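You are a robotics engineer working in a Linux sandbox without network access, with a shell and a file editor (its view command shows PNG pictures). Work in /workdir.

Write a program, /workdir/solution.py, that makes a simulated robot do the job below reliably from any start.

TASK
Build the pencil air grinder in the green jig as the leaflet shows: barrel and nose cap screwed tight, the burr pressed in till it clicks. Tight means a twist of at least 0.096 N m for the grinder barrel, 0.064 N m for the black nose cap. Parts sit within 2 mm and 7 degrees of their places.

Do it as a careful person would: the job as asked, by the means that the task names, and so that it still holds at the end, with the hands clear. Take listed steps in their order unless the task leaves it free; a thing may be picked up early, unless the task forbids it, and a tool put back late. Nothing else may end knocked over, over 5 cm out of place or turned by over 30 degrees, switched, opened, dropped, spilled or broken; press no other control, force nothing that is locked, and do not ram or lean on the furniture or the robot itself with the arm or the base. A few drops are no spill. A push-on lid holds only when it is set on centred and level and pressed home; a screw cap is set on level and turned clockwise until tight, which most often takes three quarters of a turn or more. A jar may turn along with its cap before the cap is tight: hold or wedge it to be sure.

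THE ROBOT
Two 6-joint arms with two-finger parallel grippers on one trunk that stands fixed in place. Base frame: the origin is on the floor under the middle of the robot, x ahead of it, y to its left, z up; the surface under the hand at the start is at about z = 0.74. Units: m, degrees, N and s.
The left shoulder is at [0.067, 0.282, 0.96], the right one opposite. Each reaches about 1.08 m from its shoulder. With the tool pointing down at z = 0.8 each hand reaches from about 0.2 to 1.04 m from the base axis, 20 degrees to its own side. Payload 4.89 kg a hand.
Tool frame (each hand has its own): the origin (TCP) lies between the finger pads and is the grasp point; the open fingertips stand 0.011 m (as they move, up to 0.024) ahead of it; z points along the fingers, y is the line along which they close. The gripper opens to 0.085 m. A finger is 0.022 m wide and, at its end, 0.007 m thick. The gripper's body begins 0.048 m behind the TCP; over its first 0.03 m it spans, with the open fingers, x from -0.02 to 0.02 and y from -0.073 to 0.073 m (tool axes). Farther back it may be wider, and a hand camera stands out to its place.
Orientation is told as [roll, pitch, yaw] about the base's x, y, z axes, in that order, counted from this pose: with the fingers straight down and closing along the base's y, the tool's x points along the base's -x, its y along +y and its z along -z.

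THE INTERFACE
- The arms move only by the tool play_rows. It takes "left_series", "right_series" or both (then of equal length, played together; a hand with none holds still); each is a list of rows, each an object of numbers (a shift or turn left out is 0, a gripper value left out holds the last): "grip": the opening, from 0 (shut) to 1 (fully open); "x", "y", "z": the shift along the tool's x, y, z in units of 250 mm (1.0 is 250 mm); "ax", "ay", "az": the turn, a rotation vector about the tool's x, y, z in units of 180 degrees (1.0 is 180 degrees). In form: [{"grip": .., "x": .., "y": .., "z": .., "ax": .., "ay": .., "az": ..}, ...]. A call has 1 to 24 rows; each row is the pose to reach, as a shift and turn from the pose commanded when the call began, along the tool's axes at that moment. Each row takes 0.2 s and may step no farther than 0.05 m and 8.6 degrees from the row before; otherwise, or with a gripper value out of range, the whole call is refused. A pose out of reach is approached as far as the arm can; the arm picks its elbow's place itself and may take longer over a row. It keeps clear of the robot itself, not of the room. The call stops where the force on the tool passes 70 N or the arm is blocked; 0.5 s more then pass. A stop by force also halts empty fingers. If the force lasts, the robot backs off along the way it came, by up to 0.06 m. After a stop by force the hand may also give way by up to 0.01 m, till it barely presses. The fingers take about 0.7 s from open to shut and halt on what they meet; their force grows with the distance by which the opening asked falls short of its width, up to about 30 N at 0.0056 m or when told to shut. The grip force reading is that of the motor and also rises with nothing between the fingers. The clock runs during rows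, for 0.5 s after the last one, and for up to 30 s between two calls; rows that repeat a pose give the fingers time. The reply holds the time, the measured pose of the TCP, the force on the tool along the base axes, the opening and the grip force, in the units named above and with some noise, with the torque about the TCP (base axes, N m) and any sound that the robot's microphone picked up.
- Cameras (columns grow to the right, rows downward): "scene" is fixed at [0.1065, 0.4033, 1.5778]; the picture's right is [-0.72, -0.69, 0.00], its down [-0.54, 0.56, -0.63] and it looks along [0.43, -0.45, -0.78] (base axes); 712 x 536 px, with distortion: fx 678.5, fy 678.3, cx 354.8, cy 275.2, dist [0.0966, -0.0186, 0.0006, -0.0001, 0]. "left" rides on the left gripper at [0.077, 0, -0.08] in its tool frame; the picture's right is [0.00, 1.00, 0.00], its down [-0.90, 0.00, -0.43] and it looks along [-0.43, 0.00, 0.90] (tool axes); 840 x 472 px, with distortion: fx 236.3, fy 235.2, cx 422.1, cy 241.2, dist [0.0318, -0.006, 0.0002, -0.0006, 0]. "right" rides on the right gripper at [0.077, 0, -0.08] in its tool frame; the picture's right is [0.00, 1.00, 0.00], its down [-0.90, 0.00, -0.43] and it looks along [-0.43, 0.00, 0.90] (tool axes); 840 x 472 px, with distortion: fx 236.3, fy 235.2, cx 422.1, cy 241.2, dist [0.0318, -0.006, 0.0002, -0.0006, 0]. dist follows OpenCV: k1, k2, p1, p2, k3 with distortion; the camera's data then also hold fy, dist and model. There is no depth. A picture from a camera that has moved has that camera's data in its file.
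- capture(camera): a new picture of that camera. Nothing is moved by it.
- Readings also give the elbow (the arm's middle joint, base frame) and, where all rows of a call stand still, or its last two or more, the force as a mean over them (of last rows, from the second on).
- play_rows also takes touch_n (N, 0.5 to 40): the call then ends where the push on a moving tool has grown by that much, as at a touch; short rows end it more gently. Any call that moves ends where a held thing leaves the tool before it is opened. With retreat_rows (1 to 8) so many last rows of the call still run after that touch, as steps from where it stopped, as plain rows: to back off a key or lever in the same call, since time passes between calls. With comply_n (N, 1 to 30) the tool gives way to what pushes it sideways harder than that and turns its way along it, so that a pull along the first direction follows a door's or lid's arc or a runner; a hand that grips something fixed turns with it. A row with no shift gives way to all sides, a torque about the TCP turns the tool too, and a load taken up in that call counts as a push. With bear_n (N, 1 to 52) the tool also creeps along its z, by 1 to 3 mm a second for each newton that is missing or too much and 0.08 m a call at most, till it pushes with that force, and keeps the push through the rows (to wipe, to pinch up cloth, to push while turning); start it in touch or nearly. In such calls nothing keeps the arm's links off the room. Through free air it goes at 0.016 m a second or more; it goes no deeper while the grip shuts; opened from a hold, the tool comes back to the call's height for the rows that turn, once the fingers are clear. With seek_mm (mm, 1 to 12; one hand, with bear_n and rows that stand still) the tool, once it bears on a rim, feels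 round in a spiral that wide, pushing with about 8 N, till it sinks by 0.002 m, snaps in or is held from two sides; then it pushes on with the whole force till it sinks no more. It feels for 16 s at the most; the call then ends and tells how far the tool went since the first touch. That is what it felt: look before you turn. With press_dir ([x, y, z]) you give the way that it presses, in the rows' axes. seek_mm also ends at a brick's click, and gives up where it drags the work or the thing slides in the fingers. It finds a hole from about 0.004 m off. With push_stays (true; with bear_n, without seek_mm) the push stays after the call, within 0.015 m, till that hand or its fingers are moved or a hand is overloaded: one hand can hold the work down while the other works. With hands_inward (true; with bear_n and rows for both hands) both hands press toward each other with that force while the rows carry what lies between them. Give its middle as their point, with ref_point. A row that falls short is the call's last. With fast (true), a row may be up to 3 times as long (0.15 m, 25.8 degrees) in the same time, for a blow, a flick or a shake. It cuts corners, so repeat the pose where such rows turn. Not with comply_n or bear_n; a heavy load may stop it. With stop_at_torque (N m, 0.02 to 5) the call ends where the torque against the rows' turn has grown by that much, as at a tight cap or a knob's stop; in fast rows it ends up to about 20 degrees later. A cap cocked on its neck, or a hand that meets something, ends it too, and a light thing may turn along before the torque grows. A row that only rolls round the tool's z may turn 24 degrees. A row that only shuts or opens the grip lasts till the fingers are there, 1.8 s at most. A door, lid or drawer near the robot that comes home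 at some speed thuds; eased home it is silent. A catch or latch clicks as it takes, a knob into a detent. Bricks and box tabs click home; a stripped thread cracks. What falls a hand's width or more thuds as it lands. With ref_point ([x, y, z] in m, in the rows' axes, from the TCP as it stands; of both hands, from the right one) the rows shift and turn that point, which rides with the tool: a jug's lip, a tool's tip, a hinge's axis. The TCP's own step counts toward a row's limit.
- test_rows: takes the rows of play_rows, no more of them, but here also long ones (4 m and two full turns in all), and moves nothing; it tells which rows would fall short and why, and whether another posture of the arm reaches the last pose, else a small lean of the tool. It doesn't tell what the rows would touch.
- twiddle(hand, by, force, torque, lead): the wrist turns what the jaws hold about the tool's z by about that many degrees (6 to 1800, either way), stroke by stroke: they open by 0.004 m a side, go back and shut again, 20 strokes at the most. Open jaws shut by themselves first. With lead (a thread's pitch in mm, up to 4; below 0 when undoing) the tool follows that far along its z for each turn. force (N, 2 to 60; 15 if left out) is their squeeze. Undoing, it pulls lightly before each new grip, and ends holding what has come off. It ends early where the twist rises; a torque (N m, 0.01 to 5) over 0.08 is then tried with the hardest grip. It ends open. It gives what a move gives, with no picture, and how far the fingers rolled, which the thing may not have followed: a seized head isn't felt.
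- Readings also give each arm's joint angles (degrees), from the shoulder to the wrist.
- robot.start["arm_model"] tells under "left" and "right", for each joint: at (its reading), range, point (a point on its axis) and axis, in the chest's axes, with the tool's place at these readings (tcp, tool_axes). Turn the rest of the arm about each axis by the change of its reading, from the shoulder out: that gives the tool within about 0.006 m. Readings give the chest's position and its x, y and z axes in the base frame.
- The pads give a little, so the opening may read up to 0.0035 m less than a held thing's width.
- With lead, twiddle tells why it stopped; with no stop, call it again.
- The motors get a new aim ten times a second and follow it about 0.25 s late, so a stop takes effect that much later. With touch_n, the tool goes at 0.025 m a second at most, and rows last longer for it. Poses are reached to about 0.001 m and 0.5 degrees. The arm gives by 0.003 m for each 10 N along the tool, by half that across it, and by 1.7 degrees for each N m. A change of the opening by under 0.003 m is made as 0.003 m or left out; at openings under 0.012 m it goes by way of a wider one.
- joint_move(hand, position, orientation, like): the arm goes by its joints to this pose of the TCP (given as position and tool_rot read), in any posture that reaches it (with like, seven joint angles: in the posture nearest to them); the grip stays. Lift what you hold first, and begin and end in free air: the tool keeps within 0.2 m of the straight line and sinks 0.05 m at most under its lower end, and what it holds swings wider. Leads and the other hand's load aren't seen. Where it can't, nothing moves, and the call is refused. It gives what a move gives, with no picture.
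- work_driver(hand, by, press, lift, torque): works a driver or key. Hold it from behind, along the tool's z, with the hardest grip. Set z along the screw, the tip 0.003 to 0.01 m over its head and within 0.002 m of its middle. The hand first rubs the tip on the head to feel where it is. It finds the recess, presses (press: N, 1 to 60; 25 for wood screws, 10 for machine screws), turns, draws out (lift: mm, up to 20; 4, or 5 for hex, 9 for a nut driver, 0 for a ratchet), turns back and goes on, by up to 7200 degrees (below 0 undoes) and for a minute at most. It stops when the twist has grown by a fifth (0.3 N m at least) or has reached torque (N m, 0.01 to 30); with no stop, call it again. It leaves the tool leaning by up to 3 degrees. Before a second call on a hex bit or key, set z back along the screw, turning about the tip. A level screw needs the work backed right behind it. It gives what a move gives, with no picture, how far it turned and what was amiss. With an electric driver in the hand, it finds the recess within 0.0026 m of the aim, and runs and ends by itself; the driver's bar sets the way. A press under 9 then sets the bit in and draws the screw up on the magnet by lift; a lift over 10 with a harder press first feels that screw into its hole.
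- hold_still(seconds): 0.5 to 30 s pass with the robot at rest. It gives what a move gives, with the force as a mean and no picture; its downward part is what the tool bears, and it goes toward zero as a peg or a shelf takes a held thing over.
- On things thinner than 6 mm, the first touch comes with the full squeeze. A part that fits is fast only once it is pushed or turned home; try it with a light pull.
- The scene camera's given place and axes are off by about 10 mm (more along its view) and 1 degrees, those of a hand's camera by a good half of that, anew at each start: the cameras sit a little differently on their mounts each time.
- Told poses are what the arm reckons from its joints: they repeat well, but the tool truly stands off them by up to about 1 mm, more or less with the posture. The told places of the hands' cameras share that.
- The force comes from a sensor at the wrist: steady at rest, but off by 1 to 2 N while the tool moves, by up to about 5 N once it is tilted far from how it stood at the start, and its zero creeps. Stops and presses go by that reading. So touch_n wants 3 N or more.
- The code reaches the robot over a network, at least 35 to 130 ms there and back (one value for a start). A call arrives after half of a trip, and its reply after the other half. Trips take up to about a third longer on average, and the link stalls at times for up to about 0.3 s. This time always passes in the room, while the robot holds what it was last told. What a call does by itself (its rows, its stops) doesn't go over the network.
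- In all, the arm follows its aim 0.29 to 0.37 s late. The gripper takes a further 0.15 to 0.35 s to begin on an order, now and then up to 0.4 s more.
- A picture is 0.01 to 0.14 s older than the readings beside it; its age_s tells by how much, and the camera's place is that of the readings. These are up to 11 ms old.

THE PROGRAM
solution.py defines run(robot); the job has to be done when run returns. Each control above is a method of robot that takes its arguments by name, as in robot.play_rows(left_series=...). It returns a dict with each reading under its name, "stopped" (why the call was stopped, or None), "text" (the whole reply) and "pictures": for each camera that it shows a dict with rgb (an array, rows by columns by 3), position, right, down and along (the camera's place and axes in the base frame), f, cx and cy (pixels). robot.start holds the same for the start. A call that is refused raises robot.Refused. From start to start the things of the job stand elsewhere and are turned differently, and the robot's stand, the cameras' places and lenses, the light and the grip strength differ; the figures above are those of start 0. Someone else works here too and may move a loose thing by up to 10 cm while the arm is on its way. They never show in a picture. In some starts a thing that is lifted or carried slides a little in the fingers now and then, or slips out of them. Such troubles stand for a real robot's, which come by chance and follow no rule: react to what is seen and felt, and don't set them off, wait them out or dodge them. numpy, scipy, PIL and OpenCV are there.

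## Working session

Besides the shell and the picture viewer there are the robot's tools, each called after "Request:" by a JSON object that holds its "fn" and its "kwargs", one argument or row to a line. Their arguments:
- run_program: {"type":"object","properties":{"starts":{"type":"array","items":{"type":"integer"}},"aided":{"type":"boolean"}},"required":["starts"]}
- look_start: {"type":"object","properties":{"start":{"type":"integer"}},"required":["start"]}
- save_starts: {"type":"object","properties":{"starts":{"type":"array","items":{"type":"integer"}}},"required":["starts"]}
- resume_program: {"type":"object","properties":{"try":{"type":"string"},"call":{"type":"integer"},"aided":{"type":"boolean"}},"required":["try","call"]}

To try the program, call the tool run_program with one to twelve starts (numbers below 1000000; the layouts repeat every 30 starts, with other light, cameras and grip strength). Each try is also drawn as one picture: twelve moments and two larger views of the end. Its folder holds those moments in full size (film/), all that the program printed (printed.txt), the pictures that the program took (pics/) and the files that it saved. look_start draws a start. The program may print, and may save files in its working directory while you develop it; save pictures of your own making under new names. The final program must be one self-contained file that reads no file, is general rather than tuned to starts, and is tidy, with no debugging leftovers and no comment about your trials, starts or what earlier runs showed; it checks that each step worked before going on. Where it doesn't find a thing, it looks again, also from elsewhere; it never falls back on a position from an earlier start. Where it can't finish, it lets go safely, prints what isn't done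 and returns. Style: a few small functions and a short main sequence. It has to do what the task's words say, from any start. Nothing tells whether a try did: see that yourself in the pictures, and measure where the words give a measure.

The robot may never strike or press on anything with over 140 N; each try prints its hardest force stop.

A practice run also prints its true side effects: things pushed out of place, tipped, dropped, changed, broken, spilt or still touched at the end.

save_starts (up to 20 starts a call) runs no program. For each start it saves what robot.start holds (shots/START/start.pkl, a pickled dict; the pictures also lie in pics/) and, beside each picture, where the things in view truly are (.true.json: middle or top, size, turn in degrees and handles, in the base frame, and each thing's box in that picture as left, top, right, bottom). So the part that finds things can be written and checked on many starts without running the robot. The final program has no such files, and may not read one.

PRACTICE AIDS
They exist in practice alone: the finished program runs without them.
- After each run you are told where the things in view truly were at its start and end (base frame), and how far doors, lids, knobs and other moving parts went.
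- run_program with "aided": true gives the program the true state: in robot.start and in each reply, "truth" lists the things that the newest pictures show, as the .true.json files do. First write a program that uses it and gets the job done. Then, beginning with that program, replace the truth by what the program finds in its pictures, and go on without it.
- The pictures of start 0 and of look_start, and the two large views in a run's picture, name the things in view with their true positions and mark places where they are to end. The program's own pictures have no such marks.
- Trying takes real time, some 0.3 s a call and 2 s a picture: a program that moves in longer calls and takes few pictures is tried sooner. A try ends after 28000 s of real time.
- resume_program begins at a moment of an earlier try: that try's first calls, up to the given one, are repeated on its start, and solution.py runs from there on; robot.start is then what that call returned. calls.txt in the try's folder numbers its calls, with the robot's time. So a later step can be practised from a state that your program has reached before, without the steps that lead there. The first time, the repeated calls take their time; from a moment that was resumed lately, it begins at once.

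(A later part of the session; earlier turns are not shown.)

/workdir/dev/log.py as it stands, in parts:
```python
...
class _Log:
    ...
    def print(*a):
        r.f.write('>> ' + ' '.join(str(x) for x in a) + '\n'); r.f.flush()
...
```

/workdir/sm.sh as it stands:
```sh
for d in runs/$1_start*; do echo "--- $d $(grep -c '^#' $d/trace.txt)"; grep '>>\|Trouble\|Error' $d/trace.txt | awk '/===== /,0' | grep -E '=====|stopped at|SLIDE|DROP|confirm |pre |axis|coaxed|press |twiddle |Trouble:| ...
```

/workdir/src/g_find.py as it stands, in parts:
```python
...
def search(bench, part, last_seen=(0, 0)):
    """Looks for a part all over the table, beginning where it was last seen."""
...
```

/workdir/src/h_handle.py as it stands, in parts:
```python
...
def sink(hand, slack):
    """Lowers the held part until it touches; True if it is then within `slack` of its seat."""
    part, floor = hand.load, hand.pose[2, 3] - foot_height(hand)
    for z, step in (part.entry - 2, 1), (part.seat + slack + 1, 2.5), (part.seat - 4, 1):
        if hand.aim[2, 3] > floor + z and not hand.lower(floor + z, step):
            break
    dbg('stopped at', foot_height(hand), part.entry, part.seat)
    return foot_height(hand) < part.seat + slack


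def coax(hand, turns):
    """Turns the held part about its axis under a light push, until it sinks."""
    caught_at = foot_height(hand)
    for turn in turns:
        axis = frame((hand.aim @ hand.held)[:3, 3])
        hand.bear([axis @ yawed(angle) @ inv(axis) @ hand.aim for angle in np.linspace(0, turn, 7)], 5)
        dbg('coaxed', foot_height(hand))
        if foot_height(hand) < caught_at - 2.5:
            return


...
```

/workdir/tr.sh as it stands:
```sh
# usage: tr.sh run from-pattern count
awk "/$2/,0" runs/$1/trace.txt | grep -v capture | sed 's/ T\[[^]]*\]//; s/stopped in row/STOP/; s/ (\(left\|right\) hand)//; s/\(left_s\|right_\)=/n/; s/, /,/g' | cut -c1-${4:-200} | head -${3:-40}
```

Request:
{"fn": "run_program", "kwargs": {
  "starts": [0,1,4,8,9,11,12,13,16,18,19,20],
  "aided": true
}}

```text
start 0: the program ran to its end; ended at 745 s after 324 calls; force stops 0; side effects: none; picture: runs/013_start0/film.png
truly, at the start (base frame, m): inlet stem middle [0.544, 0.066, 0.772], turned -69.0 degrees; green seal middle [0.452, 0.257, 0.763], turned -58.0 degrees; ribbed throttle sleeve middle [0.532, 0.241, 0.771], turned -58.0 degrees; green seal middle [0.51, 0.163, 0.763], turned -58.0 degrees; red end plate middle [0.653, 0.056, 0.747], turned -12.0 degrees; vaned rotor middle [0.561, 0.194, 0.793], turned -58.0 degrees; brass liner middle [0.503, 0.288, 0.775], turned -58.0 degrees; blue-sealed bearing middle [0.451, -0.027, 0.765], turned -108.0 degrees; white silencer middle [0.508, -0.046, 0.768], turned -108.0 degrees; grinder barrel middle [0.475, -0.15, 0.797], turned -108.0 degrees; black nose cap middle [0.417, -0.132, 0.769], turned -108.0 degrees; golden burr middle [0.435, -0.079, 0.772], turned -108.0 degrees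; right parts board middle [0.463, -0.089, 0.752], turned -108.0 degrees; left parts board middle [0.506, 0.225, 0.752], turned -58.0 degrees; leaflet middle [0.854, -0.045, 0.873], turned -86.0 degrees
truly, at the end (base frame, m): inlet stem middle [0.598, 0.025, 0.788], turned -32.0 degrees; green seal middle [0.598, 0.025, 0.787], turned -56.0 degrees; ribbed throttle sleeve middle [0.598, 0.025, 0.799], turned -63.0 degrees; green seal middle [0.598, 0.025, 0.811], turned -63.0 degrees; red end plate middle [0.598, 0.025, 0.822], turned -17.0 degrees; vaned rotor middle [0.599, 0.025, 0.861], turned -63.0 degrees; brass liner middle [0.598, 0.025, 0.843], turned -64.0 degrees; blue-sealed bearing middle [0.598, 0.025, 0.861], turned -113.0 degrees; white silencer middle [0.598, 0.025, 0.872], turned -112.0 degrees; grinder barrel middle [0.598, 0.025, 0.85], turned -113.0 degrees; black nose cap middle [0.598, 0.025, 0.889], turned -108.0 degrees; golden burr middle [0.598, 0.025, 0.909], turned -107.0 degrees; left parts board middle [0.506, 0.225, 0.752], turned -58.0 degrees; right parts board middle [0.463, -0.089, 0.752], turned -108.0 degrees
real 1179 cpu 19

start 1: the program ran to its end; ended at 782 s after 324 calls; force stops 0; side effects: none; picture: runs/013_start1/film.png
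truly, at the start (base frame, m): inlet stem middle [0.703, 0.099, 0.772], turned 20.0 degrees; green seal middle [0.461, 0.178, 0.763], turned -85.0 degrees; ribbed throttle sleeve middle [0.526, 0.129, 0.771], turned -85.0 degrees; green seal middle [0.471, 0.069, 0.763], turned -85.0 degrees; red end plate middle [0.699, 0.293, 0.747], turned -155.0 degrees; vaned rotor middle [0.531, 0.074, 0.793], turned -85.0 degrees; brass liner middle [0.521, 0.184, 0.775], turned -85.0 degrees; blue-sealed bearing middle [0.627, -0.163, 0.765], turned -74.0 degrees; white silencer middle [0.684, -0.147, 0.768], turned -74.0 degrees; grinder barrel middle [0.714, -0.252, 0.797], turned -74.0 degrees; black nose cap middle [0.657, -0.269, 0.769], turned -74.0 degrees; golden burr middle [0.642, -0.216, 0.772], turned -74.0 degrees; left parts board middle [0.496, 0.126, 0.752], turned -85.0 degrees; right parts board middle [0.671, -0.208, 0.752], turned -74.0 degrees; leaflet middle [0.896, 0.038, 0.873], turned -80.0 degrees
truly, at the end (base frame, m): inlet stem middle [0.598, 0.025, 0.788], turned 29.0 degrees; green seal middle [0.598, 0.025, 0.787], turned -70.0 degrees; ribbed throttle sleeve middle [0.598, 0.025, 0.799], turned -60.0 degrees; green seal middle [0.598, 0.025, 0.811], turned -89.0 degrees; red end plate middle [0.598, 0.025, 0.822], turned -161.0 degrees; vaned rotor middle [0.598, 0.025, 0.861], turned -89.0 degrees; brass liner middle [0.598, 0.025, 0.843], turned -89.0 degrees; blue-sealed bearing middle [0.598, 0.025, 0.861], turned -125.0 degrees; white silencer middle [0.598, 0.025, 0.872], turned -80.0 degrees; grinder barrel middle [0.598, 0.025, 0.85], turned -79.0 degrees; black nose cap middle [0.598, 0.025, 0.889], turned -73.0 degrees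; golden burr middle [0.598, 0.025, 0.911], turned -93.0 degrees; left parts board middle [0.496, 0.126, 0.752], turned -85.0 degrees; right parts board middle [0.671, -0.208, 0.752], turned -74.0 degrees
real 1294 cpu 18

start 4: the program ran to its end; ended at 1019 s after 495 calls; force stops 0; side effects: none; picture: runs/013_start4/film.png
truly, at the start (base frame, m): inlet stem middle [0.736, -0.193, 0.772], turned 97.0 degrees; green seal middle [0.454, 0.21, 0.763], turned -54.0 degrees; ribbed throttle sleeve middle [0.535, 0.2, 0.771], turned -54.0 degrees; green seal middle [0.518, 0.12, 0.763], turned -54.0 degrees; red end plate middle [0.488, 0.099, 0.747], turned 69.0 degrees; vaned rotor middle [0.567, 0.155, 0.793], turned -54.0 degrees; brass liner middle [0.503, 0.245, 0.775], turned -54.0 degrees; blue-sealed bearing middle [0.51, -0.082, 0.765], turned -101.0 degrees; white silencer middle [0.569, -0.093, 0.768], turned -101.0 degrees; grinder barrel middle [0.548, -0.201, 0.797], turned -101.0 degrees; black nose cap middle [0.489, -0.189, 0.769], turned -101.0 degrees; golden burr middle [0.5, -0.136, 0.772], turned -101.0 degrees; right parts board middle [0.529, -0.141, 0.752], turned -101.0 degrees; left parts board middle [0.511, 0.182, 0.752], turned -54.0 degrees
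truly, at the end (base frame, m): inlet stem middle [0.648, 0.025, 0.788], turned 148.0 degrees; green seal middle [0.648, 0.025, 0.787], turned -59.0 degrees; ribbed throttle sleeve middle [0.648, 0.025, 0.799], turned -59.0 degrees; green seal middle [0.648, 0.025, 0.811], turned -58.0 degrees; red end plate middle [0.648, 0.025, 0.822], turned -132.0 degrees; vaned rotor middle [0.648, 0.025, 0.861], turned -9.0 degrees; brass liner middle [0.648, 0.025, 0.843], turned -58.0 degrees; blue-sealed bearing middle [0.648, 0.025, 0.861], turned -179.0 degrees; white silencer middle [0.648, 0.025, 0.872], turned -107.0 degrees; grinder barrel middle [0.648, 0.025, 0.85], turned -108.0 degrees; black nose cap middle [0.648, 0.025, 0.889], turned -101.0 degrees; golden burr middle [0.648, 0.025, 0.911], turned -101.0 degrees; left parts board middle [0.511, 0.182, 0.752], turned -54.0 degrees; right parts board middle [0.529, -0.141, 0.752], turned -101.0 degrees
real 1804 cpu 22

start 8: the program ran to its end; ended at 810 s after 368 calls; force stops 0; side effects: none; picture: runs/013_start8/film.png
truly, at the start (base frame, m): inlet stem middle [0.7, 0.086, 0.772], turned 58.0 degrees; green seal middle [0.643, 0.284, 0.763], turned -123.0 degrees; ribbed throttle sleeve middle [0.663, 0.205, 0.771], turned -123.0 degrees; green seal middle [0.583, 0.192, 0.763], turned -123.0 degrees; red end plate middle [0.528, -0.033, 0.747], turned -8.0 degrees; vaned rotor middle [0.633, 0.159, 0.793], turned -123.0 degrees; brass liner middle [0.693, 0.251, 0.775], turned -123.0 degrees; blue-sealed bearing middle [0.425, -0.136, 0.765], turned -62.0 degrees; white silencer middle [0.478, -0.108, 0.768], turned -62.0 degrees; grinder barrel middle [0.53, -0.206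, 0.797], turned -62.0 degrees; black nose cap middle [0.477, -0.234, 0.769], turned -62.0 degrees; golden burr middle [0.451, -0.185, 0.772], turned -62.0 degrees; right parts board middle [0.478, -0.171, 0.752], turned -62.0 degrees; left parts board middle [0.638, 0.221, 0.752], turned -123.0 degrees; leaflet middle [0.873, -0.085, 0.873], turned -97.0 degrees
truly, at the end (base frame, m): inlet stem middle [0.598, -0.025, 0.788], turned 87.0 degrees; green seal middle [0.598, -0.025, 0.787], turned -117.0 degrees; ribbed throttle sleeve middle [0.598, -0.025, 0.799], turned -117.0 degrees; green seal middle [0.598, -0.025, 0.811], turned -67.0 degrees; red end plate middle [0.598, -0.025, 0.822], turned -11.0 degrees; vaned rotor middle [0.598, -0.025, 0.861], turned -142.0 degrees; brass liner middle [0.598, -0.025, 0.843], turned -111.0 degrees; blue-sealed bearing middle [0.598, -0.025, 0.861], turned -65.0 degrees; white silencer middle [0.598, -0.025, 0.872], turned -65.0 degrees; grinder barrel middle [0.598, -0.025, 0.85], turned -64.0 degrees; black nose cap middle [0.598, -0.025, 0.889], turned -64.0 degrees; golden burr middle [0.598, -0.025, 0.909], turned -63.0 degrees; right parts board middle [0.478, -0.171, 0.752], turned -62.0 degrees; left parts board middle [0.638, 0.221, 0.752], turned -123.0 degrees
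real 1248 cpu 24

start 9: the program ran to its end; ended at 771 s after 330 calls; force stops 0; side effects: none; picture: runs/013_start9/film.png
truly, at the start (base frame, m): inlet stem middle [0.752, -0.324, 0.772], turned -171.0 degrees; green seal middle [0.573, 0.181, 0.763], turned -119.0 degrees; ribbed throttle sleeve middle [0.598, 0.104, 0.771], turned -119.0 degrees; green seal middle [0.519, 0.085, 0.763], turned -119.0 degrees; red end plate middle [0.622, 0.196, 0.747], turned -4.0 degrees; vaned rotor middle [0.571, 0.056, 0.793], turned -119.0 degrees; brass liner middle [0.625, 0.152, 0.775], turned -119.0 degrees; blue-sealed bearing middle [0.583, -0.167, 0.765], turned -105.0 degrees; white silencer middle [0.641, -0.183, 0.768], turned -105.0 degrees; grinder barrel middle [0.612, -0.289, 0.797], turned -105.0 degrees; black nose cap middle [0.554, -0.273, 0.769], turned -105.0 degrees; golden burr middle [0.569, -0.22, 0.772], turned -105.0 degrees; right parts board middle [0.598, -0.228, 0.752], turned -105.0 degrees; left parts board middle [0.572, 0.119, 0.752], turned -119.0 degrees; leaflet middle [0.982, 0.037, 0.873], turned -88.0 degrees
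truly, at the end (base frame, m): inlet stem middle [0.698, -0.025, 0.788], turned -151.0 degrees; green seal middle [0.698, -0.025, 0.787], turned -120.0 degrees; ribbed throttle sleeve middle [0.698, -0.025, 0.799], turned -120.0 degrees; green seal middle [0.698, -0.025, 0.811], turned -120.0 degrees; red end plate middle [0.698, -0.025, 0.822], turned -65.0 degrees; vaned rotor middle [0.699, -0.025, 0.861], turned -119.0 degrees; brass liner middle [0.698, -0.025, 0.843], turned -120.0 degrees; blue-sealed bearing middle [0.698, -0.025, 0.861], turned -104.0 degrees; white silencer middle [0.698, -0.025, 0.872], turned -104.0 degrees; grinder barrel middle [0.698, -0.025, 0.85], turned -106.0 degrees; black nose cap middle [0.698, -0.025, 0.889], turned -106.0 degrees; golden burr middle [0.699, -0.025, 0.909], turned -107.0 degrees; right parts board middle [0.598, -0.228, 0.752], turned -105.0 degrees; left parts board middle [0.572, 0.119, 0.752], turned -119.0 degrees
real 1232 cpu 18

start 11: the program ran to its end; ended at 97 s after 51 calls; force stops 0; side effects: none; picture: runs/013_start11/film.png
truly, at the start (base frame, m): inlet stem middle [0.679, 0.114, 0.772], turned 106.0 degrees; green seal middle [0.7, 0.275, 0.763], turned -60.0 degrees; ribbed throttle sleeve middle [0.78, 0.258, 0.771], turned -60.0 degrees; green seal middle [0.756, 0.18, 0.763], turned -60.0 degrees; red end plate middle [0.873, -0.005, 0.747], turned 10.0 degrees; vaned rotor middle [0.807, 0.21, 0.793], turned -60.0 degrees; brass liner middle [0.752, 0.306, 0.775], turned -60.0 degrees; blue-sealed bearing middle [0.66, -0.121, 0.765], turned -124.0 degrees; white silencer middle [0.71, -0.154, 0.768], turned -124.0 degrees; grinder barrel middle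 [0.649, -0.246, 0.797], turned -124.0 degrees; black nose cap middle [0.599, -0.212, 0.769], turned -124.0 degrees; golden burr middle [0.63, -0.167, 0.772], turned -124.0 degrees; right parts board middle [0.655, -0.183, 0.752], turned -124.0 degrees; left parts board middle [0.754, 0.243, 0.752], turned -60.0 degrees; leaflet middle [1.01, -0.006, 0.873], turned -86.0 degrees
truly, at the end (base frame, m): inlet stem middle [0.679, 0.114, 0.772], turned 106.0 degrees; green seal middle [0.7, 0.275, 0.763], turned -60.0 degrees; ribbed throttle sleeve middle [0.78, 0.258, 0.771], turned -60.0 degrees; green seal middle [0.756, 0.18, 0.763], turned -60.0 degrees; red end plate middle [0.873, -0.005, 0.747], turned 10.0 degrees; vaned rotor middle [0.807, 0.21, 0.793], turned -60.0 degrees; brass liner middle [0.752, 0.306, 0.775], turned -60.0 degrees; blue-sealed bearing middle [0.66, -0.121, 0.765], turned -124.0 degrees; white silencer middle [0.71, -0.154, 0.768], turned -124.0 degrees; grinder barrel middle [0.649, -0.246, 0.797], turned -124.0 degrees; black nose cap middle [0.599, -0.212, 0.769], turned -124.0 degrees; golden burr middle [0.63, -0.167, 0.772], turned -124.0 degrees; leaflet middle [1.01, -0.006, 0.873], turned -86.0 degrees; left parts board middle [0.754, 0.243, 0.752], turned -60.0 degrees; right parts board middle [0.655, -0.183, 0.752], turned -124.0 degrees
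^^^^^^^^^^^^^
  File "solution.py", line 740, in search
    if examine(bench, part, place):
       ~~~~~~~^^^^^^^^^^^^^^^^^^^^
  File "solution.py", line 718, in examine
    bench.travel(frame(near[0]) @ yawed(yaw_of(hand.aim)))
    ~~~~~~~~~~~~^^^^^^^^^^^^^^^^^^^^^^^^^^^^^^^^^^^^^^^^^^
  File "solution.py", line 566, in travel
    hand.move(*way, opening=opening)
    ~~~~~~~~~^^^^^^^^^^^^^^^^^^^^^^^
  File "solution.py", line 460, in move
    raise Trouble(f"the {self.name} arm was held up: {self.reply['stopped'] or 'out of reach'}")
<run_path>.Trouble: the left arm was held up: out of reach

real 146 cpu 14

start 12: the program ran to its end; ended at 368 s after 209 calls; force stops 0; side effects: none; picture: runs/013_start12/film.png
truly, at the start (base frame, m): inlet stem middle [0.652, -0.035, 0.772], turned 141.0 degrees; green seal middle [0.535, 0.25, 0.763], turned -124.0 degrees; ribbed throttle sleeve middle [0.554, 0.171, 0.771], turned -124.0 degrees; green seal middle [0.474, 0.158, 0.763], turned -124.0 degrees; red end plate middle [0.527, 0.04, 0.747], turned 149.0 degrees; vaned rotor middle [0.523, 0.125, 0.793], turned -124.0 degrees; brass liner middle [0.585, 0.216, 0.775], turned -124.0 degrees; blue-sealed bearing middle [0.569, -0.154, 0.765], turned -95.0 degrees; white silencer middle [0.628, -0.159, 0.768], turned -95.0 degrees; grinder barrel middle [0.619, -0.268, 0.797], turned -95.0 degrees; black nose cap middle [0.56, -0.263, 0.769], turned -95.0 degrees; golden burr middle [0.564, -0.209, 0.772], turned -95.0 degrees; left parts board middle [0.529, 0.187, 0.752], turned -124.0 degrees; right parts board middle [0.594, -0.211, 0.752], turned -95.0 degrees; leaflet middle [0.848, 0.054, 0.873], turned -76.0 degrees
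truly, at the end (base frame, m): inlet stem middle [0.598, -0.025, 0.788], turned 154.0 degrees; green seal middle [0.598, -0.025, 0.787], turned -116.0 degrees; ribbed throttle sleeve middle [0.465, -0.019, 0.75], turned -41.0 degrees; green seal middle [0.474, 0.158, 0.763], turned -124.0 degrees; red end plate middle [0.527, 0.04, 0.747], turned 149.0 degrees; vaned rotor middle [0.523, 0.125, 0.793], turned -124.0 degrees; brass liner middle [0.585, 0.216, 0.775], turned -124.0 degrees; blue-sealed bearing middle [0.569, -0.154, 0.765], turned -95.0 degrees; white silencer middle [0.628, -0.159, 0.768], turned -95.0 degrees; grinder barrel middle [0.619, -0.268, 0.797], turned -95.0 degrees; black nose cap middle [0.56, -0.263, 0.769], turned -95.0 degrees; golden burr middle [0.564, -0.209, 0.772], turned -95.0 degrees; left parts board middle [0.529, 0.187, 0.752], turned -124.0 degrees; right parts board middle [0.594, -0.211, 0.752], turned -95.0 degrees; leaflet middle [0.848, 0.054, 0.873], turned -76.0 degrees
Traceback (most recent call last):
  File "solution.py", line 1091, in run
    try: _run(r)
         ~~~~^^^
  File "solution.py", line 1028, in run
    fit_part(bench, part)
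    ~~~~~~~~^^^^^^^^^^^^^
  File "solution.py", line 1021, in fit_part
    raise Trouble(f"the {part.name} would not go in")
<run_path>.Trouble: the throttle sleeve would not go in

real 483 cpu 19

start 13: the program ran to its end; ended at 792 s after 340 calls; force stops 0; side effects: none; picture: runs/013_start13/film.png
truly, at the start (base frame, m): inlet stem middle [0.473, 0.045, 0.772], turned -83.0 degrees; green seal middle [0.556, 0.317, 0.763], turned -95.0 degrees; ribbed throttle sleeve middle [0.611, 0.256, 0.771], turned -95.0 degrees; green seal middle [0.546, 0.207, 0.763], turned -95.0 degrees; red end plate middle [0.579, 0.115, 0.747], turned 66.0 degrees; vaned rotor middle [0.606, 0.202, 0.793], turned -95.0 degrees; brass liner middle [0.616, 0.311, 0.775], turned -95.0 degrees; blue-sealed bearing middle [0.586, -0.148, 0.765], turned -91.0 degrees; white silencer middle [0.646, -0.149, 0.768], turned -91.0 degrees; grinder barrel middle [0.644, -0.259, 0.797], turned -91.0 degrees; black nose cap middle [0.584, -0.258, 0.769], turned -91.0 degrees; golden burr middle [0.585, -0.203, 0.772], turned -91.0 degrees; right parts board middle [0.615, -0.204, 0.752], turned -91.0 degrees; left parts board middle [0.581, 0.259, 0.752], turned -95.0 degrees; leaflet middle [0.86, 0.058, 0.873], turned -97.0 degrees
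truly, at the end (base frame, m): inlet stem middle [0.598, 0.025, 0.788], turned -31.0 degrees; green seal middle [0.598, 0.025, 0.787], turned -90.0 degrees; ribbed throttle sleeve middle [0.598, 0.025, 0.799], turned -64.0 degrees; green seal middle [0.598, 0.025, 0.811], turned -90.0 degrees; red end plate middle [0.598, 0.025, 0.822], turned 65.0 degrees; vaned rotor middle [0.598, 0.025, 0.861], turned -98.0 degrees; brass liner middle [0.598, 0.025, 0.843], turned -97.0 degrees; blue-sealed bearing middle [0.598, 0.025, 0.861], turned -92.0 degrees; white silencer middle [0.598, 0.025, 0.872], turned -92.0 degrees; grinder barrel middle [0.598, 0.025, 0.85], turned -93.0 degrees; black nose cap middle [0.598, 0.025, 0.889], turned -90.0 degrees; golden burr middle [0.598, 0.025, 0.911], turned -97.0 degrees; left parts board middle [0.581, 0.259, 0.752], turned -95.0 degrees; right parts board middle [0.615, -0.204, 0.752], turned -91.0 degrees
real 1252 cpu 20

start 16: the program ran to its end; ended at 747 s after 331 calls; force stops 0; side effects: none; picture: runs/013_start16/film.png
truly, at the start (base frame, m): inlet stem middle [0.672, -0.029, 0.772], turned -50.0 degrees; green seal middle [0.572, 0.203, 0.763], turned -108.0 degrees; ribbed throttle sleeve middle [0.613, 0.133, 0.771], turned -108.0 degrees; green seal middle [0.539, 0.099, 0.763], turned -108.0 degrees; red end plate middle [0.727, 0.163, 0.747], turned 61.0 degrees; vaned rotor middle [0.596, 0.081, 0.793], turned -108.0 degrees; brass liner middle [0.63, 0.185, 0.775], turned -108.0 degrees; blue-sealed bearing middle [0.685, -0.185, 0.765], turned -104.0 degrees; white silencer middle [0.743, -0.199, 0.768], turned -104.0 degrees; grinder barrel middle [0.718, -0.306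, 0.797], turned -104.0 degrees; black nose cap middle [0.659, -0.292, 0.769], turned -104.0 degrees; golden burr middle [0.672, -0.239, 0.772], turned -104.0 degrees; right parts board middle [0.701, -0.246, 0.752], turned -104.0 degrees; left parts board middle [0.584, 0.142, 0.752], turned -108.0 degrees; leaflet middle [0.869, 0.075, 0.873], turned -88.0 degrees
truly, at the end (base frame, m): inlet stem middle [0.598, -0.025, 0.788], turned -32.0 degrees; green seal middle [0.598, -0.025, 0.787], turned -111.0 degrees; ribbed throttle sleeve middle [0.598, -0.025, 0.799], turned -126.0 degrees; green seal middle [0.598, -0.025, 0.811], turned -111.0 degrees; red end plate middle [0.598, -0.025, 0.822], turned 61.0 degrees; vaned rotor middle [0.599, -0.025, 0.861], turned -113.0 degrees; brass liner middle [0.598, -0.025, 0.843], turned -110.0 degrees; blue-sealed bearing middle [0.598, -0.025, 0.861], turned -38.0 degrees; white silencer middle [0.598, -0.025, 0.872], turned -33.0 degrees; grinder barrel middle [0.598, -0.025, 0.85], turned -108.0 degrees; black nose cap middle [0.598, -0.025, 0.889], turned -107.0 degrees; golden burr middle [0.599, -0.025, 0.909], turned -106.0 degrees; left parts board middle [0.584, 0.142, 0.752], turned -108.0 degrees; right parts board middle [0.701, -0.246, 0.752], turned -104.0 degrees
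real 1263 cpu 19

start 18: the program ran to its end; ended at 738 s after 326 calls; force stops 0; side effects: none; picture: runs/013_start18/film.png
truly, at the start (base frame, m): inlet stem middle [0.56, -0.212, 0.772], turned 78.0 degrees; green seal middle [0.505, 0.235, 0.763], turned -66.0 degrees; ribbed throttle sleeve middle [0.582, 0.209, 0.771], turned -66.0 degrees; green seal middle [0.55, 0.134, 0.763], turned -66.0 degrees; red end plate middle [0.706, 0.08, 0.747], turned 68.0 degrees; vaned rotor middle [0.605, 0.159, 0.793], turned -66.0 degrees; brass liner middle [0.559, 0.259, 0.775], turned -66.0 degrees; blue-sealed bearing middle [0.656, -0.146, 0.765], turned -86.0 degrees; white silencer middle [0.716, -0.142, 0.768], turned -86.0 degrees; grinder barrel middle [0.724, -0.252, 0.797], turned -86.0 degrees; black nose cap middle [0.664, -0.256, 0.769], turned -86.0 degrees; golden burr middle [0.66, -0.201, 0.772], turned -86.0 degrees; right parts board middle [0.69, -0.199, 0.752], turned -86.0 degrees; left parts board middle [0.555, 0.197, 0.752], turned -66.0 degrees
truly, at the end (base frame, m): inlet stem middle [0.648, 0.025, 0.788], turned 88.0 degrees; green seal middle [0.648, 0.025, 0.787], turned -70.0 degrees; ribbed throttle sleeve middle [0.648, 0.025, 0.799], turned -47.0 degrees; green seal middle [0.648, 0.026, 0.811], turned -71.0 degrees; red end plate middle [0.648, 0.025, 0.822], turned 64.0 degrees; vaned rotor middle [0.648, 0.026, 0.861], turned -70.0 degrees; brass liner middle [0.648, 0.025, 0.843], turned -71.0 degrees; blue-sealed bearing middle [0.648, 0.025, 0.861], turned -90.0 degrees; white silencer middle [0.648, 0.025, 0.872], turned -90.0 degrees; grinder barrel middle [0.648, 0.025, 0.85],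 turned -91.0 degrees; black nose cap middle [0.648, 0.025, 0.889], turned -87.0 degrees; golden burr middle [0.648, 0.026, 0.911], turned -69.0 degrees; left parts board middle [0.555, 0.197, 0.752], turned -66.0 degrees; right parts board middle [0.69, -0.199, 0.752], turned -86.0 degrees
real 1199 cpu 21

start 19: the program ran to its end; ended at 748 s after 323 calls; force stops 0; side effects: none; picture: runs/013_start19/film.png
truly, at the start (base frame, m): inlet stem middle [0.475, -0.22, 0.772], turned -122.0 degrees; green seal middle [0.436, 0.058, 0.763], turned -129.0 degrees; ribbed throttle sleeve middle [0.448, -0.022, 0.771], turned -129.0 degrees; green seal middle [0.367, -0.027, 0.763], turned -129.0 degrees; red end plate middle [0.641, 0.092, 0.747], turned 1.0 degrees; vaned rotor middle [0.413, -0.065, 0.793], turned -129.0 degrees; brass liner middle [0.483, 0.02, 0.775], turned -129.0 degrees; blue-sealed bearing middle [0.523, -0.214, 0.765], turned -88.0 degrees; white silencer middle [0.583, -0.213, 0.768], turned -88.0 degrees; grinder barrel middle [0.586, -0.323, 0.797], turned -88.0 degrees; black nose cap middle [0.527, -0.324, 0.769], turned -88.0 degrees; golden burr middle [0.525, -0.269, 0.772], turned -88.0 degrees; left parts board middle [0.425, -0.003, 0.752], turned -129.0 degrees; right parts board middle [0.555, -0.268, 0.752], turned -88.0 degrees; leaflet middle [0.798, -0.072, 0.873], turned -86.0 degrees
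truly, at the end (base frame, m): inlet stem middle [0.548, -0.075, 0.788], turned -90.0 degrees; green seal middle [0.548, -0.075, 0.787], turned -133.0 degrees; ribbed throttle sleeve middle [0.548, -0.075, 0.799], turned -133.0 degrees; green seal middle [0.548, -0.075, 0.811], turned -126.0 degrees; red end plate middle [0.548, -0.075, 0.822], turned -3.0 degrees; vaned rotor middle [0.548, -0.075, 0.861], turned -131.0 degrees; brass liner middle [0.548, -0.075, 0.843], turned -133.0 degrees; blue-sealed bearing middle [0.548, -0.075, 0.861], turned -97.0 degrees; white silencer middle [0.548, -0.075, 0.872], turned -97.0 degrees; grinder barrel middle [0.548, -0.075, 0.85], turned -92.0 degrees; black nose cap middle [0.548, -0.075, 0.889], turned -88.0 degrees; golden burr middle [0.548, -0.075, 0.909], turned -73.0 degrees; right parts board middle [0.555, -0.268, 0.752], turned -88.0 degrees
real 1187 cpu 21

start 20: the program ran to its end; ended at 783 s after 329 calls; force stops 0; side effects: none; picture: runs/013_start20/film.png
truly, at the start (base frame, m): inlet stem middle [0.643, -0.159, 0.772], turned -137.0 degrees; green seal middle [0.671, 0.31, 0.763], turned -91.0 degrees; ribbed throttle sleeve middle [0.73, 0.253, 0.771], turned -91.0 degrees; green seal middle [0.669, 0.2, 0.763], turned -91.0 degrees; red end plate middle [0.753, -0.054, 0.747], turned 57.0 degrees; vaned rotor middle [0.729, 0.198, 0.793], turned -91.0 degrees; brass liner middle [0.731, 0.308, 0.775], turned -91.0 degrees; blue-sealed bearing middle [0.548, -0.153, 0.765], turned -99.0 degrees; white silencer middle [0.607, -0.162, 0.768], turned -99.0 degrees; grinder barrel middle [0.59, -0.271, 0.797], turned -99.0 degrees; black nose cap middle [0.53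, -0.261, 0.769], turned -99.0 degrees; golden burr middle [0.539, -0.207, 0.772], turned -99.0 degrees; right parts board middle [0.569, -0.212, 0.752], turned -99.0 degrees; left parts board middle [0.7, 0.254, 0.752], turned -91.0 degrees; leaflet middle [0.922, -0.021, 0.873], turned -78.0 degrees
truly, at the end (base frame, m): inlet stem middle [0.648, 0.025, 0.788], turned -94.0 degrees; green seal middle [0.648, 0.025, 0.787], turned -91.0 degrees; ribbed throttle sleeve middle [0.648, 0.025, 0.799], turned -69.0 degrees; green seal middle [0.648, 0.025, 0.811], turned -99.0 degrees; red end plate middle [0.648, 0.025, 0.822], turned 49.0 degrees; vaned rotor middle [0.648, 0.026, 0.861], turned -100.0 degrees; brass liner middle [0.648, 0.025, 0.843], turned -100.0 degrees; blue-sealed bearing middle [0.648, 0.025, 0.861], turned -108.0 degrees; white silencer middle [0.648, 0.025, 0.872], turned -108.0 degrees; grinder barrel middle [0.648, 0.025, 0.85], turned -108.0 degrees; black nose cap middle [0.648, 0.025, 0.889], turned -97.0 degrees; golden burr middle [0.648, 0.026, 0.909], turned -108.0 degrees; right parts board middle [0.569, -0.212, 0.752], turned -99.0 degrees; left parts board middle [0.7, 0.254, 0.752], turned -91.0 degrees
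real 1207 cpu 21
```

```bash
cd /workdir && sh sm.sh 013 0.35; for s in 0 1; do sh tr.sh 013_start$s '===== burr' 60 | grep -A8 'stopped at' | head -12; done
```

```text
--- runs/013_start0 324
 | inlet: @12.5140 ~12.6 ~12.1 ~6.9 @-0.1140 | first: @57.96429 ~53.4 @28.86429 | thrott: @33.06433 | second: @52.86453 | red: @58.56459 | rotor: @67.17367 | brass: @73.014373 | bearin: @101.4143101 | silenc: @109.6143109 | barrel: @61.514357.5 T58.6 T58.5 | nose: @127.3143125 T124.2 T123.7 | burr: @134.6143133 P134.2 P130.8 P116.31 P115.91 a0.16
--- runs/013_start1 324
 | inlet: @11.81140 ~7.32 @-0.09140 | first: @29.06429 | thrott: @33.26433 | second: @53.16453 | red: @58.56459 | rotor: @66.87367 | brass: @73.014373 | bearin: @101.5143101 | silenc: @109.4143109 | barrel: @61.314357.5 T58.61 T58.01 | nose: @127.6143125 T125.5 T125.2 | burr: @133.9143133 P133.4 P120.7 P116.3 P116.11
--- runs/013_start11 51

--- runs/013_start12 209
 | inlet: @12.0140 ~6.3 @0.1140 | first: @58.36429 ~45.2 @29.46429 | thrott: SLIDE[0.2-5.810.] PUT R PUT R PUT R PUT R PUT R <run_path>.Trouble:thethrottlesleevewouldnotgoin
--- runs/013_start13 340
 | inlet: @11.8140 ~12.6 ~12.71 ~12.2 ~9.61 ~7.5 @7.2140 | first: @57.66429 ~44.1 @29.06429 | thrott: @58.06433 ~49.8 @32.96433 | second: @58.06453 ~52.8 @52.66453 | red: @58.96459 | rotor: c0.34 @67.37367 | brass: @73.014373 | bearin: @101.6143101 | silenc: @109.7143109 | barrel: @61.714357.5 T59.21 T58.2 | nose: @127.6143125 T125.0 T125.0 | burr: @134.5143133 P134.2 P124.8 P116.4 P116.0
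--- runs/013_start16 331
 | inlet: @12.4140 ~11.8 ~4.1 @3.9140 | first: a0.29 @58.16429 ~58.1 @57.66429 @29.36429 | thrott: @33.16433 | second: @52.86453 | red: @58.26459 | rotor: @67.27367 | brass: @73.314373 | bearin: a0.34 @135.8143101 ~121.8 @101.2143101 | silenc: @142.9143109 ~142.6 @142.6143109 @109.6143109 | barrel: a0.33 @61.714357.5 T59.1 T58.1 | nose: a0.31 @127.5143125 T125.0 T125.0 | burr: @134.4143133 P133.9 P130.3 P116.1 P115.8
--- runs/013_start18 326
 | inlet: @12.1140 ~8.0 @0.1140 | first: @28.86429 | thrott: @57.86433 ~46.3 @33.26433 | second: @52.96453 | red: @58.46459 | rotor: @66.97367 | brass: @72.914373 | bearin: @101.4143101 | silenc: @109.5143109 | barrel: a0.31 @61.314357.5 T58.6 T57.8 | nose: @127.5143125 T125.4 T124.9 | burr: @134.3143133 P132.7 P118.6 P115.7 P115.0
--- runs/013_start19 323
 | inlet: @12.5140 ~12.2 ~10.2 ~2.1 @1.9140 | first: @28.96429 | thrott: @32.96433 | second: @58.16453 ~52.8 @53.06453 | red: @58.76459 | rotor: @66.77367 | brass: @73.114373 | bearin: a0.23 @101.6143101 | silenc: @109.4143109 | barrel: @61.414357.5 T59.9 T59.71 | nose: @127.5143125 T126.0 T126.4 | burr: @134.7143133 P134.1 P126.0 P116.59 P116.79 a0.28
--- runs/013_start20 329
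 | inlet: @12.3140 ~12.7 ~12.6 ~10.3 ~1.2 @-0.1140 | first: @57.56429 ~48.7 @29.26429 | thrott: @33.06433 | second: @52.76453 | red: @58.36459 | rotor: @67.07367 | brass: @73.114373 | bearin: @101.5143101 | silenc: @109.5143109 | barrel: @61.914357.5 T60.71 T60.0 | nose: @127.5143125 T124.7 T124.2 | burr: @134.6143133 P133.7 P120.9 P116.0 P116.1
--- runs/013_start4 495
 | inlet: @12.0140 ~12.7 ~12.81 ~12.3 ~7.9 @-0.2140 | first: @28.86429 | thrott: @32.96433 | second: @53.16453 | red: @58.716459 | rotor: @67.17367 | brass: @75.314373 ~75.2 @75.214373 @75.114373 ~75.0 @75.214373 @75.114373 ~75.1 @75.114373 @75.114373 ~75.0 @75.114373 @75.214373 ~74.9 @75.014373 @75.214373 ~75.1 @75.214373 @75.114373 ~74.9 @74.914373 @74.914373 ~74.8 @74.814373 @75.114373 ~74.9 @74.914373 @75.014373 ~74.9 @74.914373 @74.914373 ~74.7 @74.914373 @75.014373 ~74.8 @74.914373 @75.014373 ~74.7 @74.714373 PUT R @73.214373 | bearin: DROPPED R @142.91143101 ~142.59 @141.31143101 @136.81143101 ~136.7 @136.6143101 @138.7143101 ~136.49 @135.69143101 @134.89143101 ~134.7 @134.59143101 @134.39143101 ~134.29 @133.79143101 @133.19143101 ~133.1 @130.5143101 @129.3143101 ~126.49 @125.09143101 @128.09143101 ~117.9 @98.89143101 | silenc: @141.9143109 ~127.9 @109.5143109 | barrel: @61.614357.5 T59.5 T58.8 | nose: @127.4143125 T125.7 T125.7 | burr: @134.6143133 P134.1 P121.2 P116.8 P116.51
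--- runs/013_start8 368
 | inlet: @12.9140 ~12.6 ~9.6 @0.1140 | first: @57.96429 ~55.2 @28.86429 | thrott: @57.96433 ~53.3 @33.06433 | second: DROPPED R @53.16453 | red: @58.76459 | rotor: SLIDE[0.49-4.060.] PUT R @67.37367 | brass: @73.014373 | bearin: @101.5143101 | silenc: @109.5143109 | barrel: @61.914357.5 T60.5 T60.2 | nose: a0.34 @127.8143125 T125.4 T125.4 | burr: @133.5143133 P133.1 P131.6 P119.0 P116.6
--- runs/013_start9 330
 | inlet: @12.4140 ~11.9 ~4.7 @4.6140 | first: @28.86429 | thrott: @32.86433 | second: @52.86453 | red: @58.36459 | rotor: @67.07367 | brass: @73.014373 | bearin: @101.6143101 | silenc: @109.5143109 | barrel: @61.514357.5 T60.4 T59.8 | nose: @127.7143125 T125.9 T125.8 | burr: @134.1143133 P133.9 P124.5 P116.4 P116.5
>> stopped at 134.6 143 133
#314  n10 bear_n=10 press_=[-0.0002183326696404733,-0.00021799945285886081,0.9999999524035399] t722.6 r [598.8,25.0,939.5] [0.2,-0.1,0.1] F[0.3,-0.3,10.3] w5.9 g28.7 
>> press 134.2
#315  n10 bear_n=18 press_=[-0.0002183326696404733,-0.00021799945285886081,0.9999999524035399] t725.3 r [599.3,25.3,936.1] [0.3,-0.4,0.1] F[0.7,-0.7,16.8] w5.9 g27.9 heard: snap
>> press 130.8
#316  n10 bear_n=28 press_=[-0.0002183326696404733,-0.00021799945285886081,0.9999999524035399] t728.0 r [599.6,25.6,921.6] [0.4,-0.6,0.1] F[0.4,-0.8,27.7] w5.6 g28.3 
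>> press 116.31
#317  n10 bear_n=38 press_=[-0.0002183326696404733,-0.00021799945285886081,0.9999999524035399] t730.8 r [600.7,26.0,921.2] [0.4,-0.8,0.1] F[0.1,-1.1,37.2] w5.6 g28.1 
>> press 115.91
>> stopped at 133.9 143 133
#314  n10 bear_n=10 press_=[0.00021833266964071718,-0.00021799945285886109,0.9999999524035404] t756.6 r [598.1,25.6,938.7] [0.2,-0.3,-0.1] F[1.3,-0.8,9.6] w6.0 g21.3 
>> press 133.4
#315  n10 bear_n=18 press_=[0.00021833266964071718,-0.00021799945285886109,0.9999999524035404] t759.4 r [599.0,25.8,926.0] [0.2,-0.4,-0.1] F[1.2,-0.2,10.5] w5.6 g21.6 
>> press 120.7
#316  n10 bear_n=28 press_=[0.00021833266964071718,-0.00021799945285886109,0.9999999524035404] t762.3 r [600.1,26.7,921.6] [0.4,-0.8,-0.1] F[0.5,-0.6,28.3] w5.6 g21.6 
>> press 116.3
#317  n10 bear_n=38 press_=[0.00021833266964071718,-0.00021799945285886109,0.9999999524035404] t765.3 r [600.6,26.5,921.4] [0.6,-1.0,-0.1] F[0.8,-0.3,39.7] w5.6 g21.0 
>> press 116.11
```

```bash
cd /workdir && sed -i "s/s\/, \/,\/g'/s\/, \/,\/g; s\/ press_=\\\\[[^]]*\\\\]\/\/'/" tr.sh && sed -i "s/dbg('stopped at', foot_height(hand), part.entry, part.seat)/dbg('stopped at', round(foot_height(hand), 1))/; s/dbg('coaxed', foot_height(hand))/dbg('coaxed', round(foot_height(hand), 1))/" src/h_handle.py; grep -c snap runs/013_*/trace.txt | tr '\n' ' '; echo; grep -h 'TRUE in hand' runs/013_*/trace.txt | python -c "
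import sys,re,numpy as np,collections
D=collections.defaultdict(list)
for l in sys.stdin:
    m=re.search(r'hand (.*) \[(.*)\] (.*)',l); D[m[1]].append([*map(float,m[2].split()),float(m[3])])
np.set_printoptions(precision=2,suppress=True)
for k,v in D.items():
    v=np.array(v); ok=(abs(v)<[1.5,1.5,1.5,3]).all(1); print(k,len(v),v[ok].mean(0),v[ok].std(0),v[~ok].tolist())
"; sh tr.sh 013_start4 '===== bearing' 90 | grep '>>' | head -30; sh tr.sh 013_start12 '===== thr' 75 | tail -56
```

```text
runs/013_start0/trace.txt:1 runs/013_start1/trace.txt:0 runs/013_start11/trace.txt:0 runs/013_start12/trace.txt:0 runs/013_start13/trace.txt:0 runs/013_start16/trace.txt:1 runs/013_start18/trace.txt:0 runs/013_start19/trace.txt:1 runs/013_start20/trace.txt:1 runs/013_start4/trace.txt:0 runs/013_start8/trace.txt:1 runs/013_start9/trace.txt:1 
inlet stem 22 [ 0.18  0.06 -0.2  -0.15] [0.52 0.32 0.39 0.08] []
first seal 22 [-0.11  0.07 -0.16 -0.09] [0.41 0.39 0.32 0.06] [[-1.6, -0.8, -0.5, -0.1]]
throttle sleeve 26 [-0.12  0.1  -0.08 -0.12] [0.49 0.53 0.34 0.1 ] [[0.4, -0.1, -8.5, 0.9], [-0.0, -0.1, -0.2, -179.8], [0.0, -0.5, -0.2, -179.9], [-0.4, -0.4, -0.4, -179.9], [-0.5, -0.6, -0.5, -179.9]]
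second seal 21 [ 0.05  0.22 -0.13 -0.05] [0.27 0.42 0.41 0.17] [[-1.5, -0.5, -0.3, 0.0], [-1.6, -0.3, 0.2, 0.0]]
red end plate 20 [-0.33  0.04 -0.16  0.57] [0.44 0.5  0.44 0.74] [[-1.7, -1.2, 0.3, 0.0]]
rotor 22 [-0.21  0.07 -0.24 -0.08] [0.51 0.53 0.28 0.07] [[0.9, 0.2, -6.1, 0.0]]
brass liner 22 [-0.32  0.09 -0.16 -0.1 ] [0.45 0.54 0.37 0.06] [[-1.6, -0.7, -0.3, 0.0], [0.3, 0.7, -2.9, 0.9]]
bearing 21 [-0.29  0.12 -0.13 -0.1 ] [0.51 0.32 0.29 0.22] []
silencer 20 [-0.32 -0.01 -0.07 -0.14] [0.49 0.41 0.35 0.1 ] []
barrel 20 [0.05 0.06 0.14 0.15] [0.6  0.41 0.44 0.47] []
nose cap 20 [ 0.17 -0.04 -0.11  0.07] [0.57 0.37 0.38 0.44] []
burr 20 [ 0.14  0.07 -0.06  0.48] [0.49 0.46 0.47 0.51] []
>> ===== bearing
>> axis [ 0.11 -0.36] 0.37
>>    truth-est rotor [ 0.2 -0.2 -0.2] tilt 0 0.0 yaw -18.0
>>    truth-est brass liner [ 0.2  0.8 -0.2] tilt 0 0.0 yaw -56.0
>> confirm [ 0.26 -1.05  0.    0.    0.  ] 1.0
>> pre [0.11 0.12 0.   0.   0.  ] 0.72
>>    truth-est bearing [-0.3  0.1 -0.2] tilt 0 0.0 yaw -101.0
>> held -0.11 0.4 15.3
>> TRUE in hand bearing [-0.3  0.2 -0.2] -0.1
>> DROPPED
>> strays [[-98.0,-74.0,0.49]]
>> strays [[-98.0,-74.0,0.48]]
>> recognise [[0.74,0.74,-97.98,-74.43,0.0,0.0,0.0],[0.73,0.73,-98.0,-74.44,0.0,0.0,180.0],[0.66,0.76,-97.85,-74.18,0.0,205.77,13.47]]
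>> axis [-0.54  0.12] 0.53
>>    truth-est rotor [ 0.8 -0.7 -0.2] tilt 0 0.0 yaw -18.0
>>    truth-est brass liner [ 0.8  0.3 -0.2] tilt 0 0.0 yaw -56.0
>> confirm [-0.26  0.12  0.    0.    0.  ] 0.84
>> pre [0.54 0.24 0.   0.   0.  ] 0.73
>>    truth-est bearing [ 0.1  0.6 -0.2] tilt 0 0.0 yaw -107.0
>> held 0.23 -0.2 15.0
>> TRUE in hand bearing [-0.4 -0.2 -0.2] -0.1
>> TRUE in hand bearing [-0.3  0.5 -0.3] 0.8
>> stopped at 142.91 143 101
>> coaxed 142.59
>> stopped at 141.31 143 101
>> stopped at 136.81 143 101
>> coaxed 136.7
>> stopped at 136.6 143 101
>> stopped at 138.7 143 101
>> coaxed 136.49
>> SLIDE [ 0.2  -5.81  0.  ]
>> put down -136 16 0 -0.0
#117  n10 t211.4 l [462.4,-8.7,880.4] [0.0,-0.1,0.2] F[0.4,0.2,-0.4] w22.4 g20.1 
#118  n5 t213.1 l [462.3,-8.9,788.0] [0.0,-0.1,0.2] F[0.1,-0.2,-0.3] w22.4 g19.5 
#119  n23 touch_=3 t216.6 l [462.3,-8.9,775.9] [0.0,-0.1,0.2] F[0.0,-0.3,0.3] w22.1 g20.1 STOP 14: touch
#120  n1 t217.9 l [462.3,-8.9,775.9] [0.0,-0.1,0.2] F[0.2,-0.2,0.2] w32.3 g0.0 
#121  n5 t219.6 l [462.3,-8.8,805.9] [0.0,-0.1,0.2] F[0.0,-0.2,-0.2] w32.3 g0.0 
#122  n9 t222.1 l [542.8,-5.6,870.8] [0.0,-0.1,0.2] F[-0.2,-0.4,-0.2] w50.4 g0.1 
>> strays [[-134.0,16.0,0.29]]
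#124  n6 t224.1 l [464.1,-8.9,871.5] [0.0,-0.2,0.2] F[0.3,0.1,-0.2] w50.4 g0.0 
>> recognise [[0.96,0.96,-134.8,15.99,0.0,0.0,180.0],[0.96,0.96,-134.8,15.99,0.0,0.0,0.0],[0.64,0.74,-133.66,15.16,0.0,150.36,9.77]]
#126  n14 t228.3 l [677.7,-21.7,870.7] [0.0,-0.1,0.2] F[0.0,0.3,-0.2] w50.4 g0.0 
>> axis [0.34 0.22] 0.64
>>    truth-est inlet stem [-0.2 -0.4 -0.2] tilt 0 0.0 yaw 154.0
>>    truth-est first seal [-0.2 -0.4 -0.2] tilt 0 0.0 yaw -116.0
#128  n10 t231.5 l [542.9,-6.0,871.0] [0.0,-0.1,-0.3] F[0.5,0.0,-0.3] w35.2 g0.1 
>> confirm [-0.28 -0.34  0.    0.    0.  ] 0.85
#130  n9 t234.1 l [472.3,-8.9,874.5] [0.0,28.1,-0.1] F[0.3,0.1,0.6] w35.2 g0.1 
#131  n5 t235.8 l [472.3,-9.2,795.5] [0.0,28.2,-0.1] F[0.2,0.6,0.5] w35.2 g0.0 
>> pre [ 0.56 -0.18  0.    0.    0.  ] 0.72
>>    truth-est throttle sleeve [-0.1  0.3 -0.2] tilt 0 180.0 yaw -119.0
#133  n2 t237.0 l [472.0,-9.0,789.7] [0.0,28.2,-0.1] F[0.3,0.5,0.8] w35.2 g0.1 
#134  n9 touch_=4 t239.5 l [472.1,-8.9,767.8] [0.0,28.2,-0.1] F[0.5,0.7,0.7] w35.2 g0.0 
#135  n1 t240.8 l [472.1,-8.9,767.8] [-0.1,28.2,-0.1] F[0.3,0.6,0.6] w22.1 g20.0 
>> held 0.42 0.25 22.1
>> TRUE in hand throttle sleeve [-0.  -0.1 -0.2] -179.8
>>   signs [[0.0,-7.51,13.91,-179.78],[0.0,-7.57,13.88,179.78]]
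#137  n3 t242.2 l [472.2,-9.0,782.8] [-0.1,28.2,-0.1] F[0.2,0.6,-0.3] w22.1 g20.1 
>> put down -136 16 -75 0
#138  n15 t245.9 l [461.8,-8.9,880.6] [-0.1,0.1,-75.0] F[0.1,0.1,-0.6] w22.1 g20.3 
#139  n5 t247.6 l [462.1,-9.1,788.0] [-0.1,0.1,-74.9] F[0.9,-0.1,-0.4] w22.1 g19.8 
#140  n23 touch_=3 t251.5 l [461.8,-9.0,774.0] [-0.1,0.1,-74.9] F[0.4,0.1,-0.1] w22.1 g19.1 STOP 17: touch
#141  n1 t252.8 l [461.8,-9.0,774.0] [-0.1,0.1,-74.9] F[0.5,0.1,-0.1] w32.3 g0.0 
#142  n6 t254.6 l [461.7,-9.1,803.6] [-0.1,0.1,-74.9] F[0.1,-0.1,-0.4] w32.3 g0.1 
#143  n13 t258.0 l [542.1,-6.0,870.8] [-0.2,0.1,-0.1] F[0.0,0.1,-0.2] w50.4 g0.1 
>> strays [[-130.0,8.0,0.32]]
#145  n6 t260.0 l [467.9,-15.9,871.0] [-0.2,0.1,-0.2] F[0.7,0.1,-0.2] w50.4 g0.0 
>> recognise [[0.94,0.94,-128.86,6.71,0.0,0.0,180.0],[0.94,0.94,-128.86,6.71,0.0,0.0,0.0],[0.63,0.73,-126.34,6.32,0.0,170.04,18.51]]
#147  n14 t264.2 l [677.8,-21.7,871.0] [-0.2,0.2,-0.2] F[0.2,0.1,-0.2] w50.4 g0.1 
>> axis [0.34 0.22] 0.57
>>    truth-est inlet stem [-0.2 -0.4 -0.2] tilt 0 0.0 yaw 154.0
>>    truth-est first seal [-0.2 -0.4 -0.2] tilt 0 0.0 yaw -116.0
#149  n10 t267.4 l [548.9,-14.8,871.4] [-0.2,0.1,-0.2] F[0.6,-0.1,-0.1] w35.2 g0.0 
>> confirm [-0.08 -0.21  0.    0.    0.  ] 0.94
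#151  n9 t270.0 l [478.2,-18.3,873.6] [0.0,28.0,0.1] F[0.2,0.6,0.3] w35.2 g0.0 
#152  n5 t271.7 l [478.2,-18.6,795.5] [0.0,28.1,0.1] F[0.6,0.6,0.5] w35.2 g0.0 
>> pre [ 0.15 -0.12  0.    0.    0.  ] 0.74
>>    truth-est throttle sleeve [-0.   0.4 -0.2] tilt 0 180.0 yaw 172.0
#154  n2 t272.9 l [478.3,-18.5,788.9] [0.0,28.1,0.1] F[0.5,0.6,0.4] w35.2 g0.0 
#155  n9 touch_=4 t275.4 l [478.2,-18.5,768.1] [0.0,28.1,0.1] F[0.6,0.4,0.4] w35.2 g0.1 
#156  n1 t276.7 l [478.2,-18.5,768.0] [0.0,28.1,0.1] F[0.8,0.6,0.6] w22.1 g19.4 
>> held 0.31 -0.01 22.1
>> TRUE in hand throttle sleeve [ 0.  -0.5 -0.2] -179.9
>>   signs [[0.0,-7.45,13.94,-179.9],[0.0,-7.48,13.92,179.9]]
#158  n3 t278.1 l [478.0,-18.4,782.9] [0.0,28.1,0.1] F[0.1,0.8,-0.3] w22.1 g19.4 
>> put down -136 16 -75 0
```

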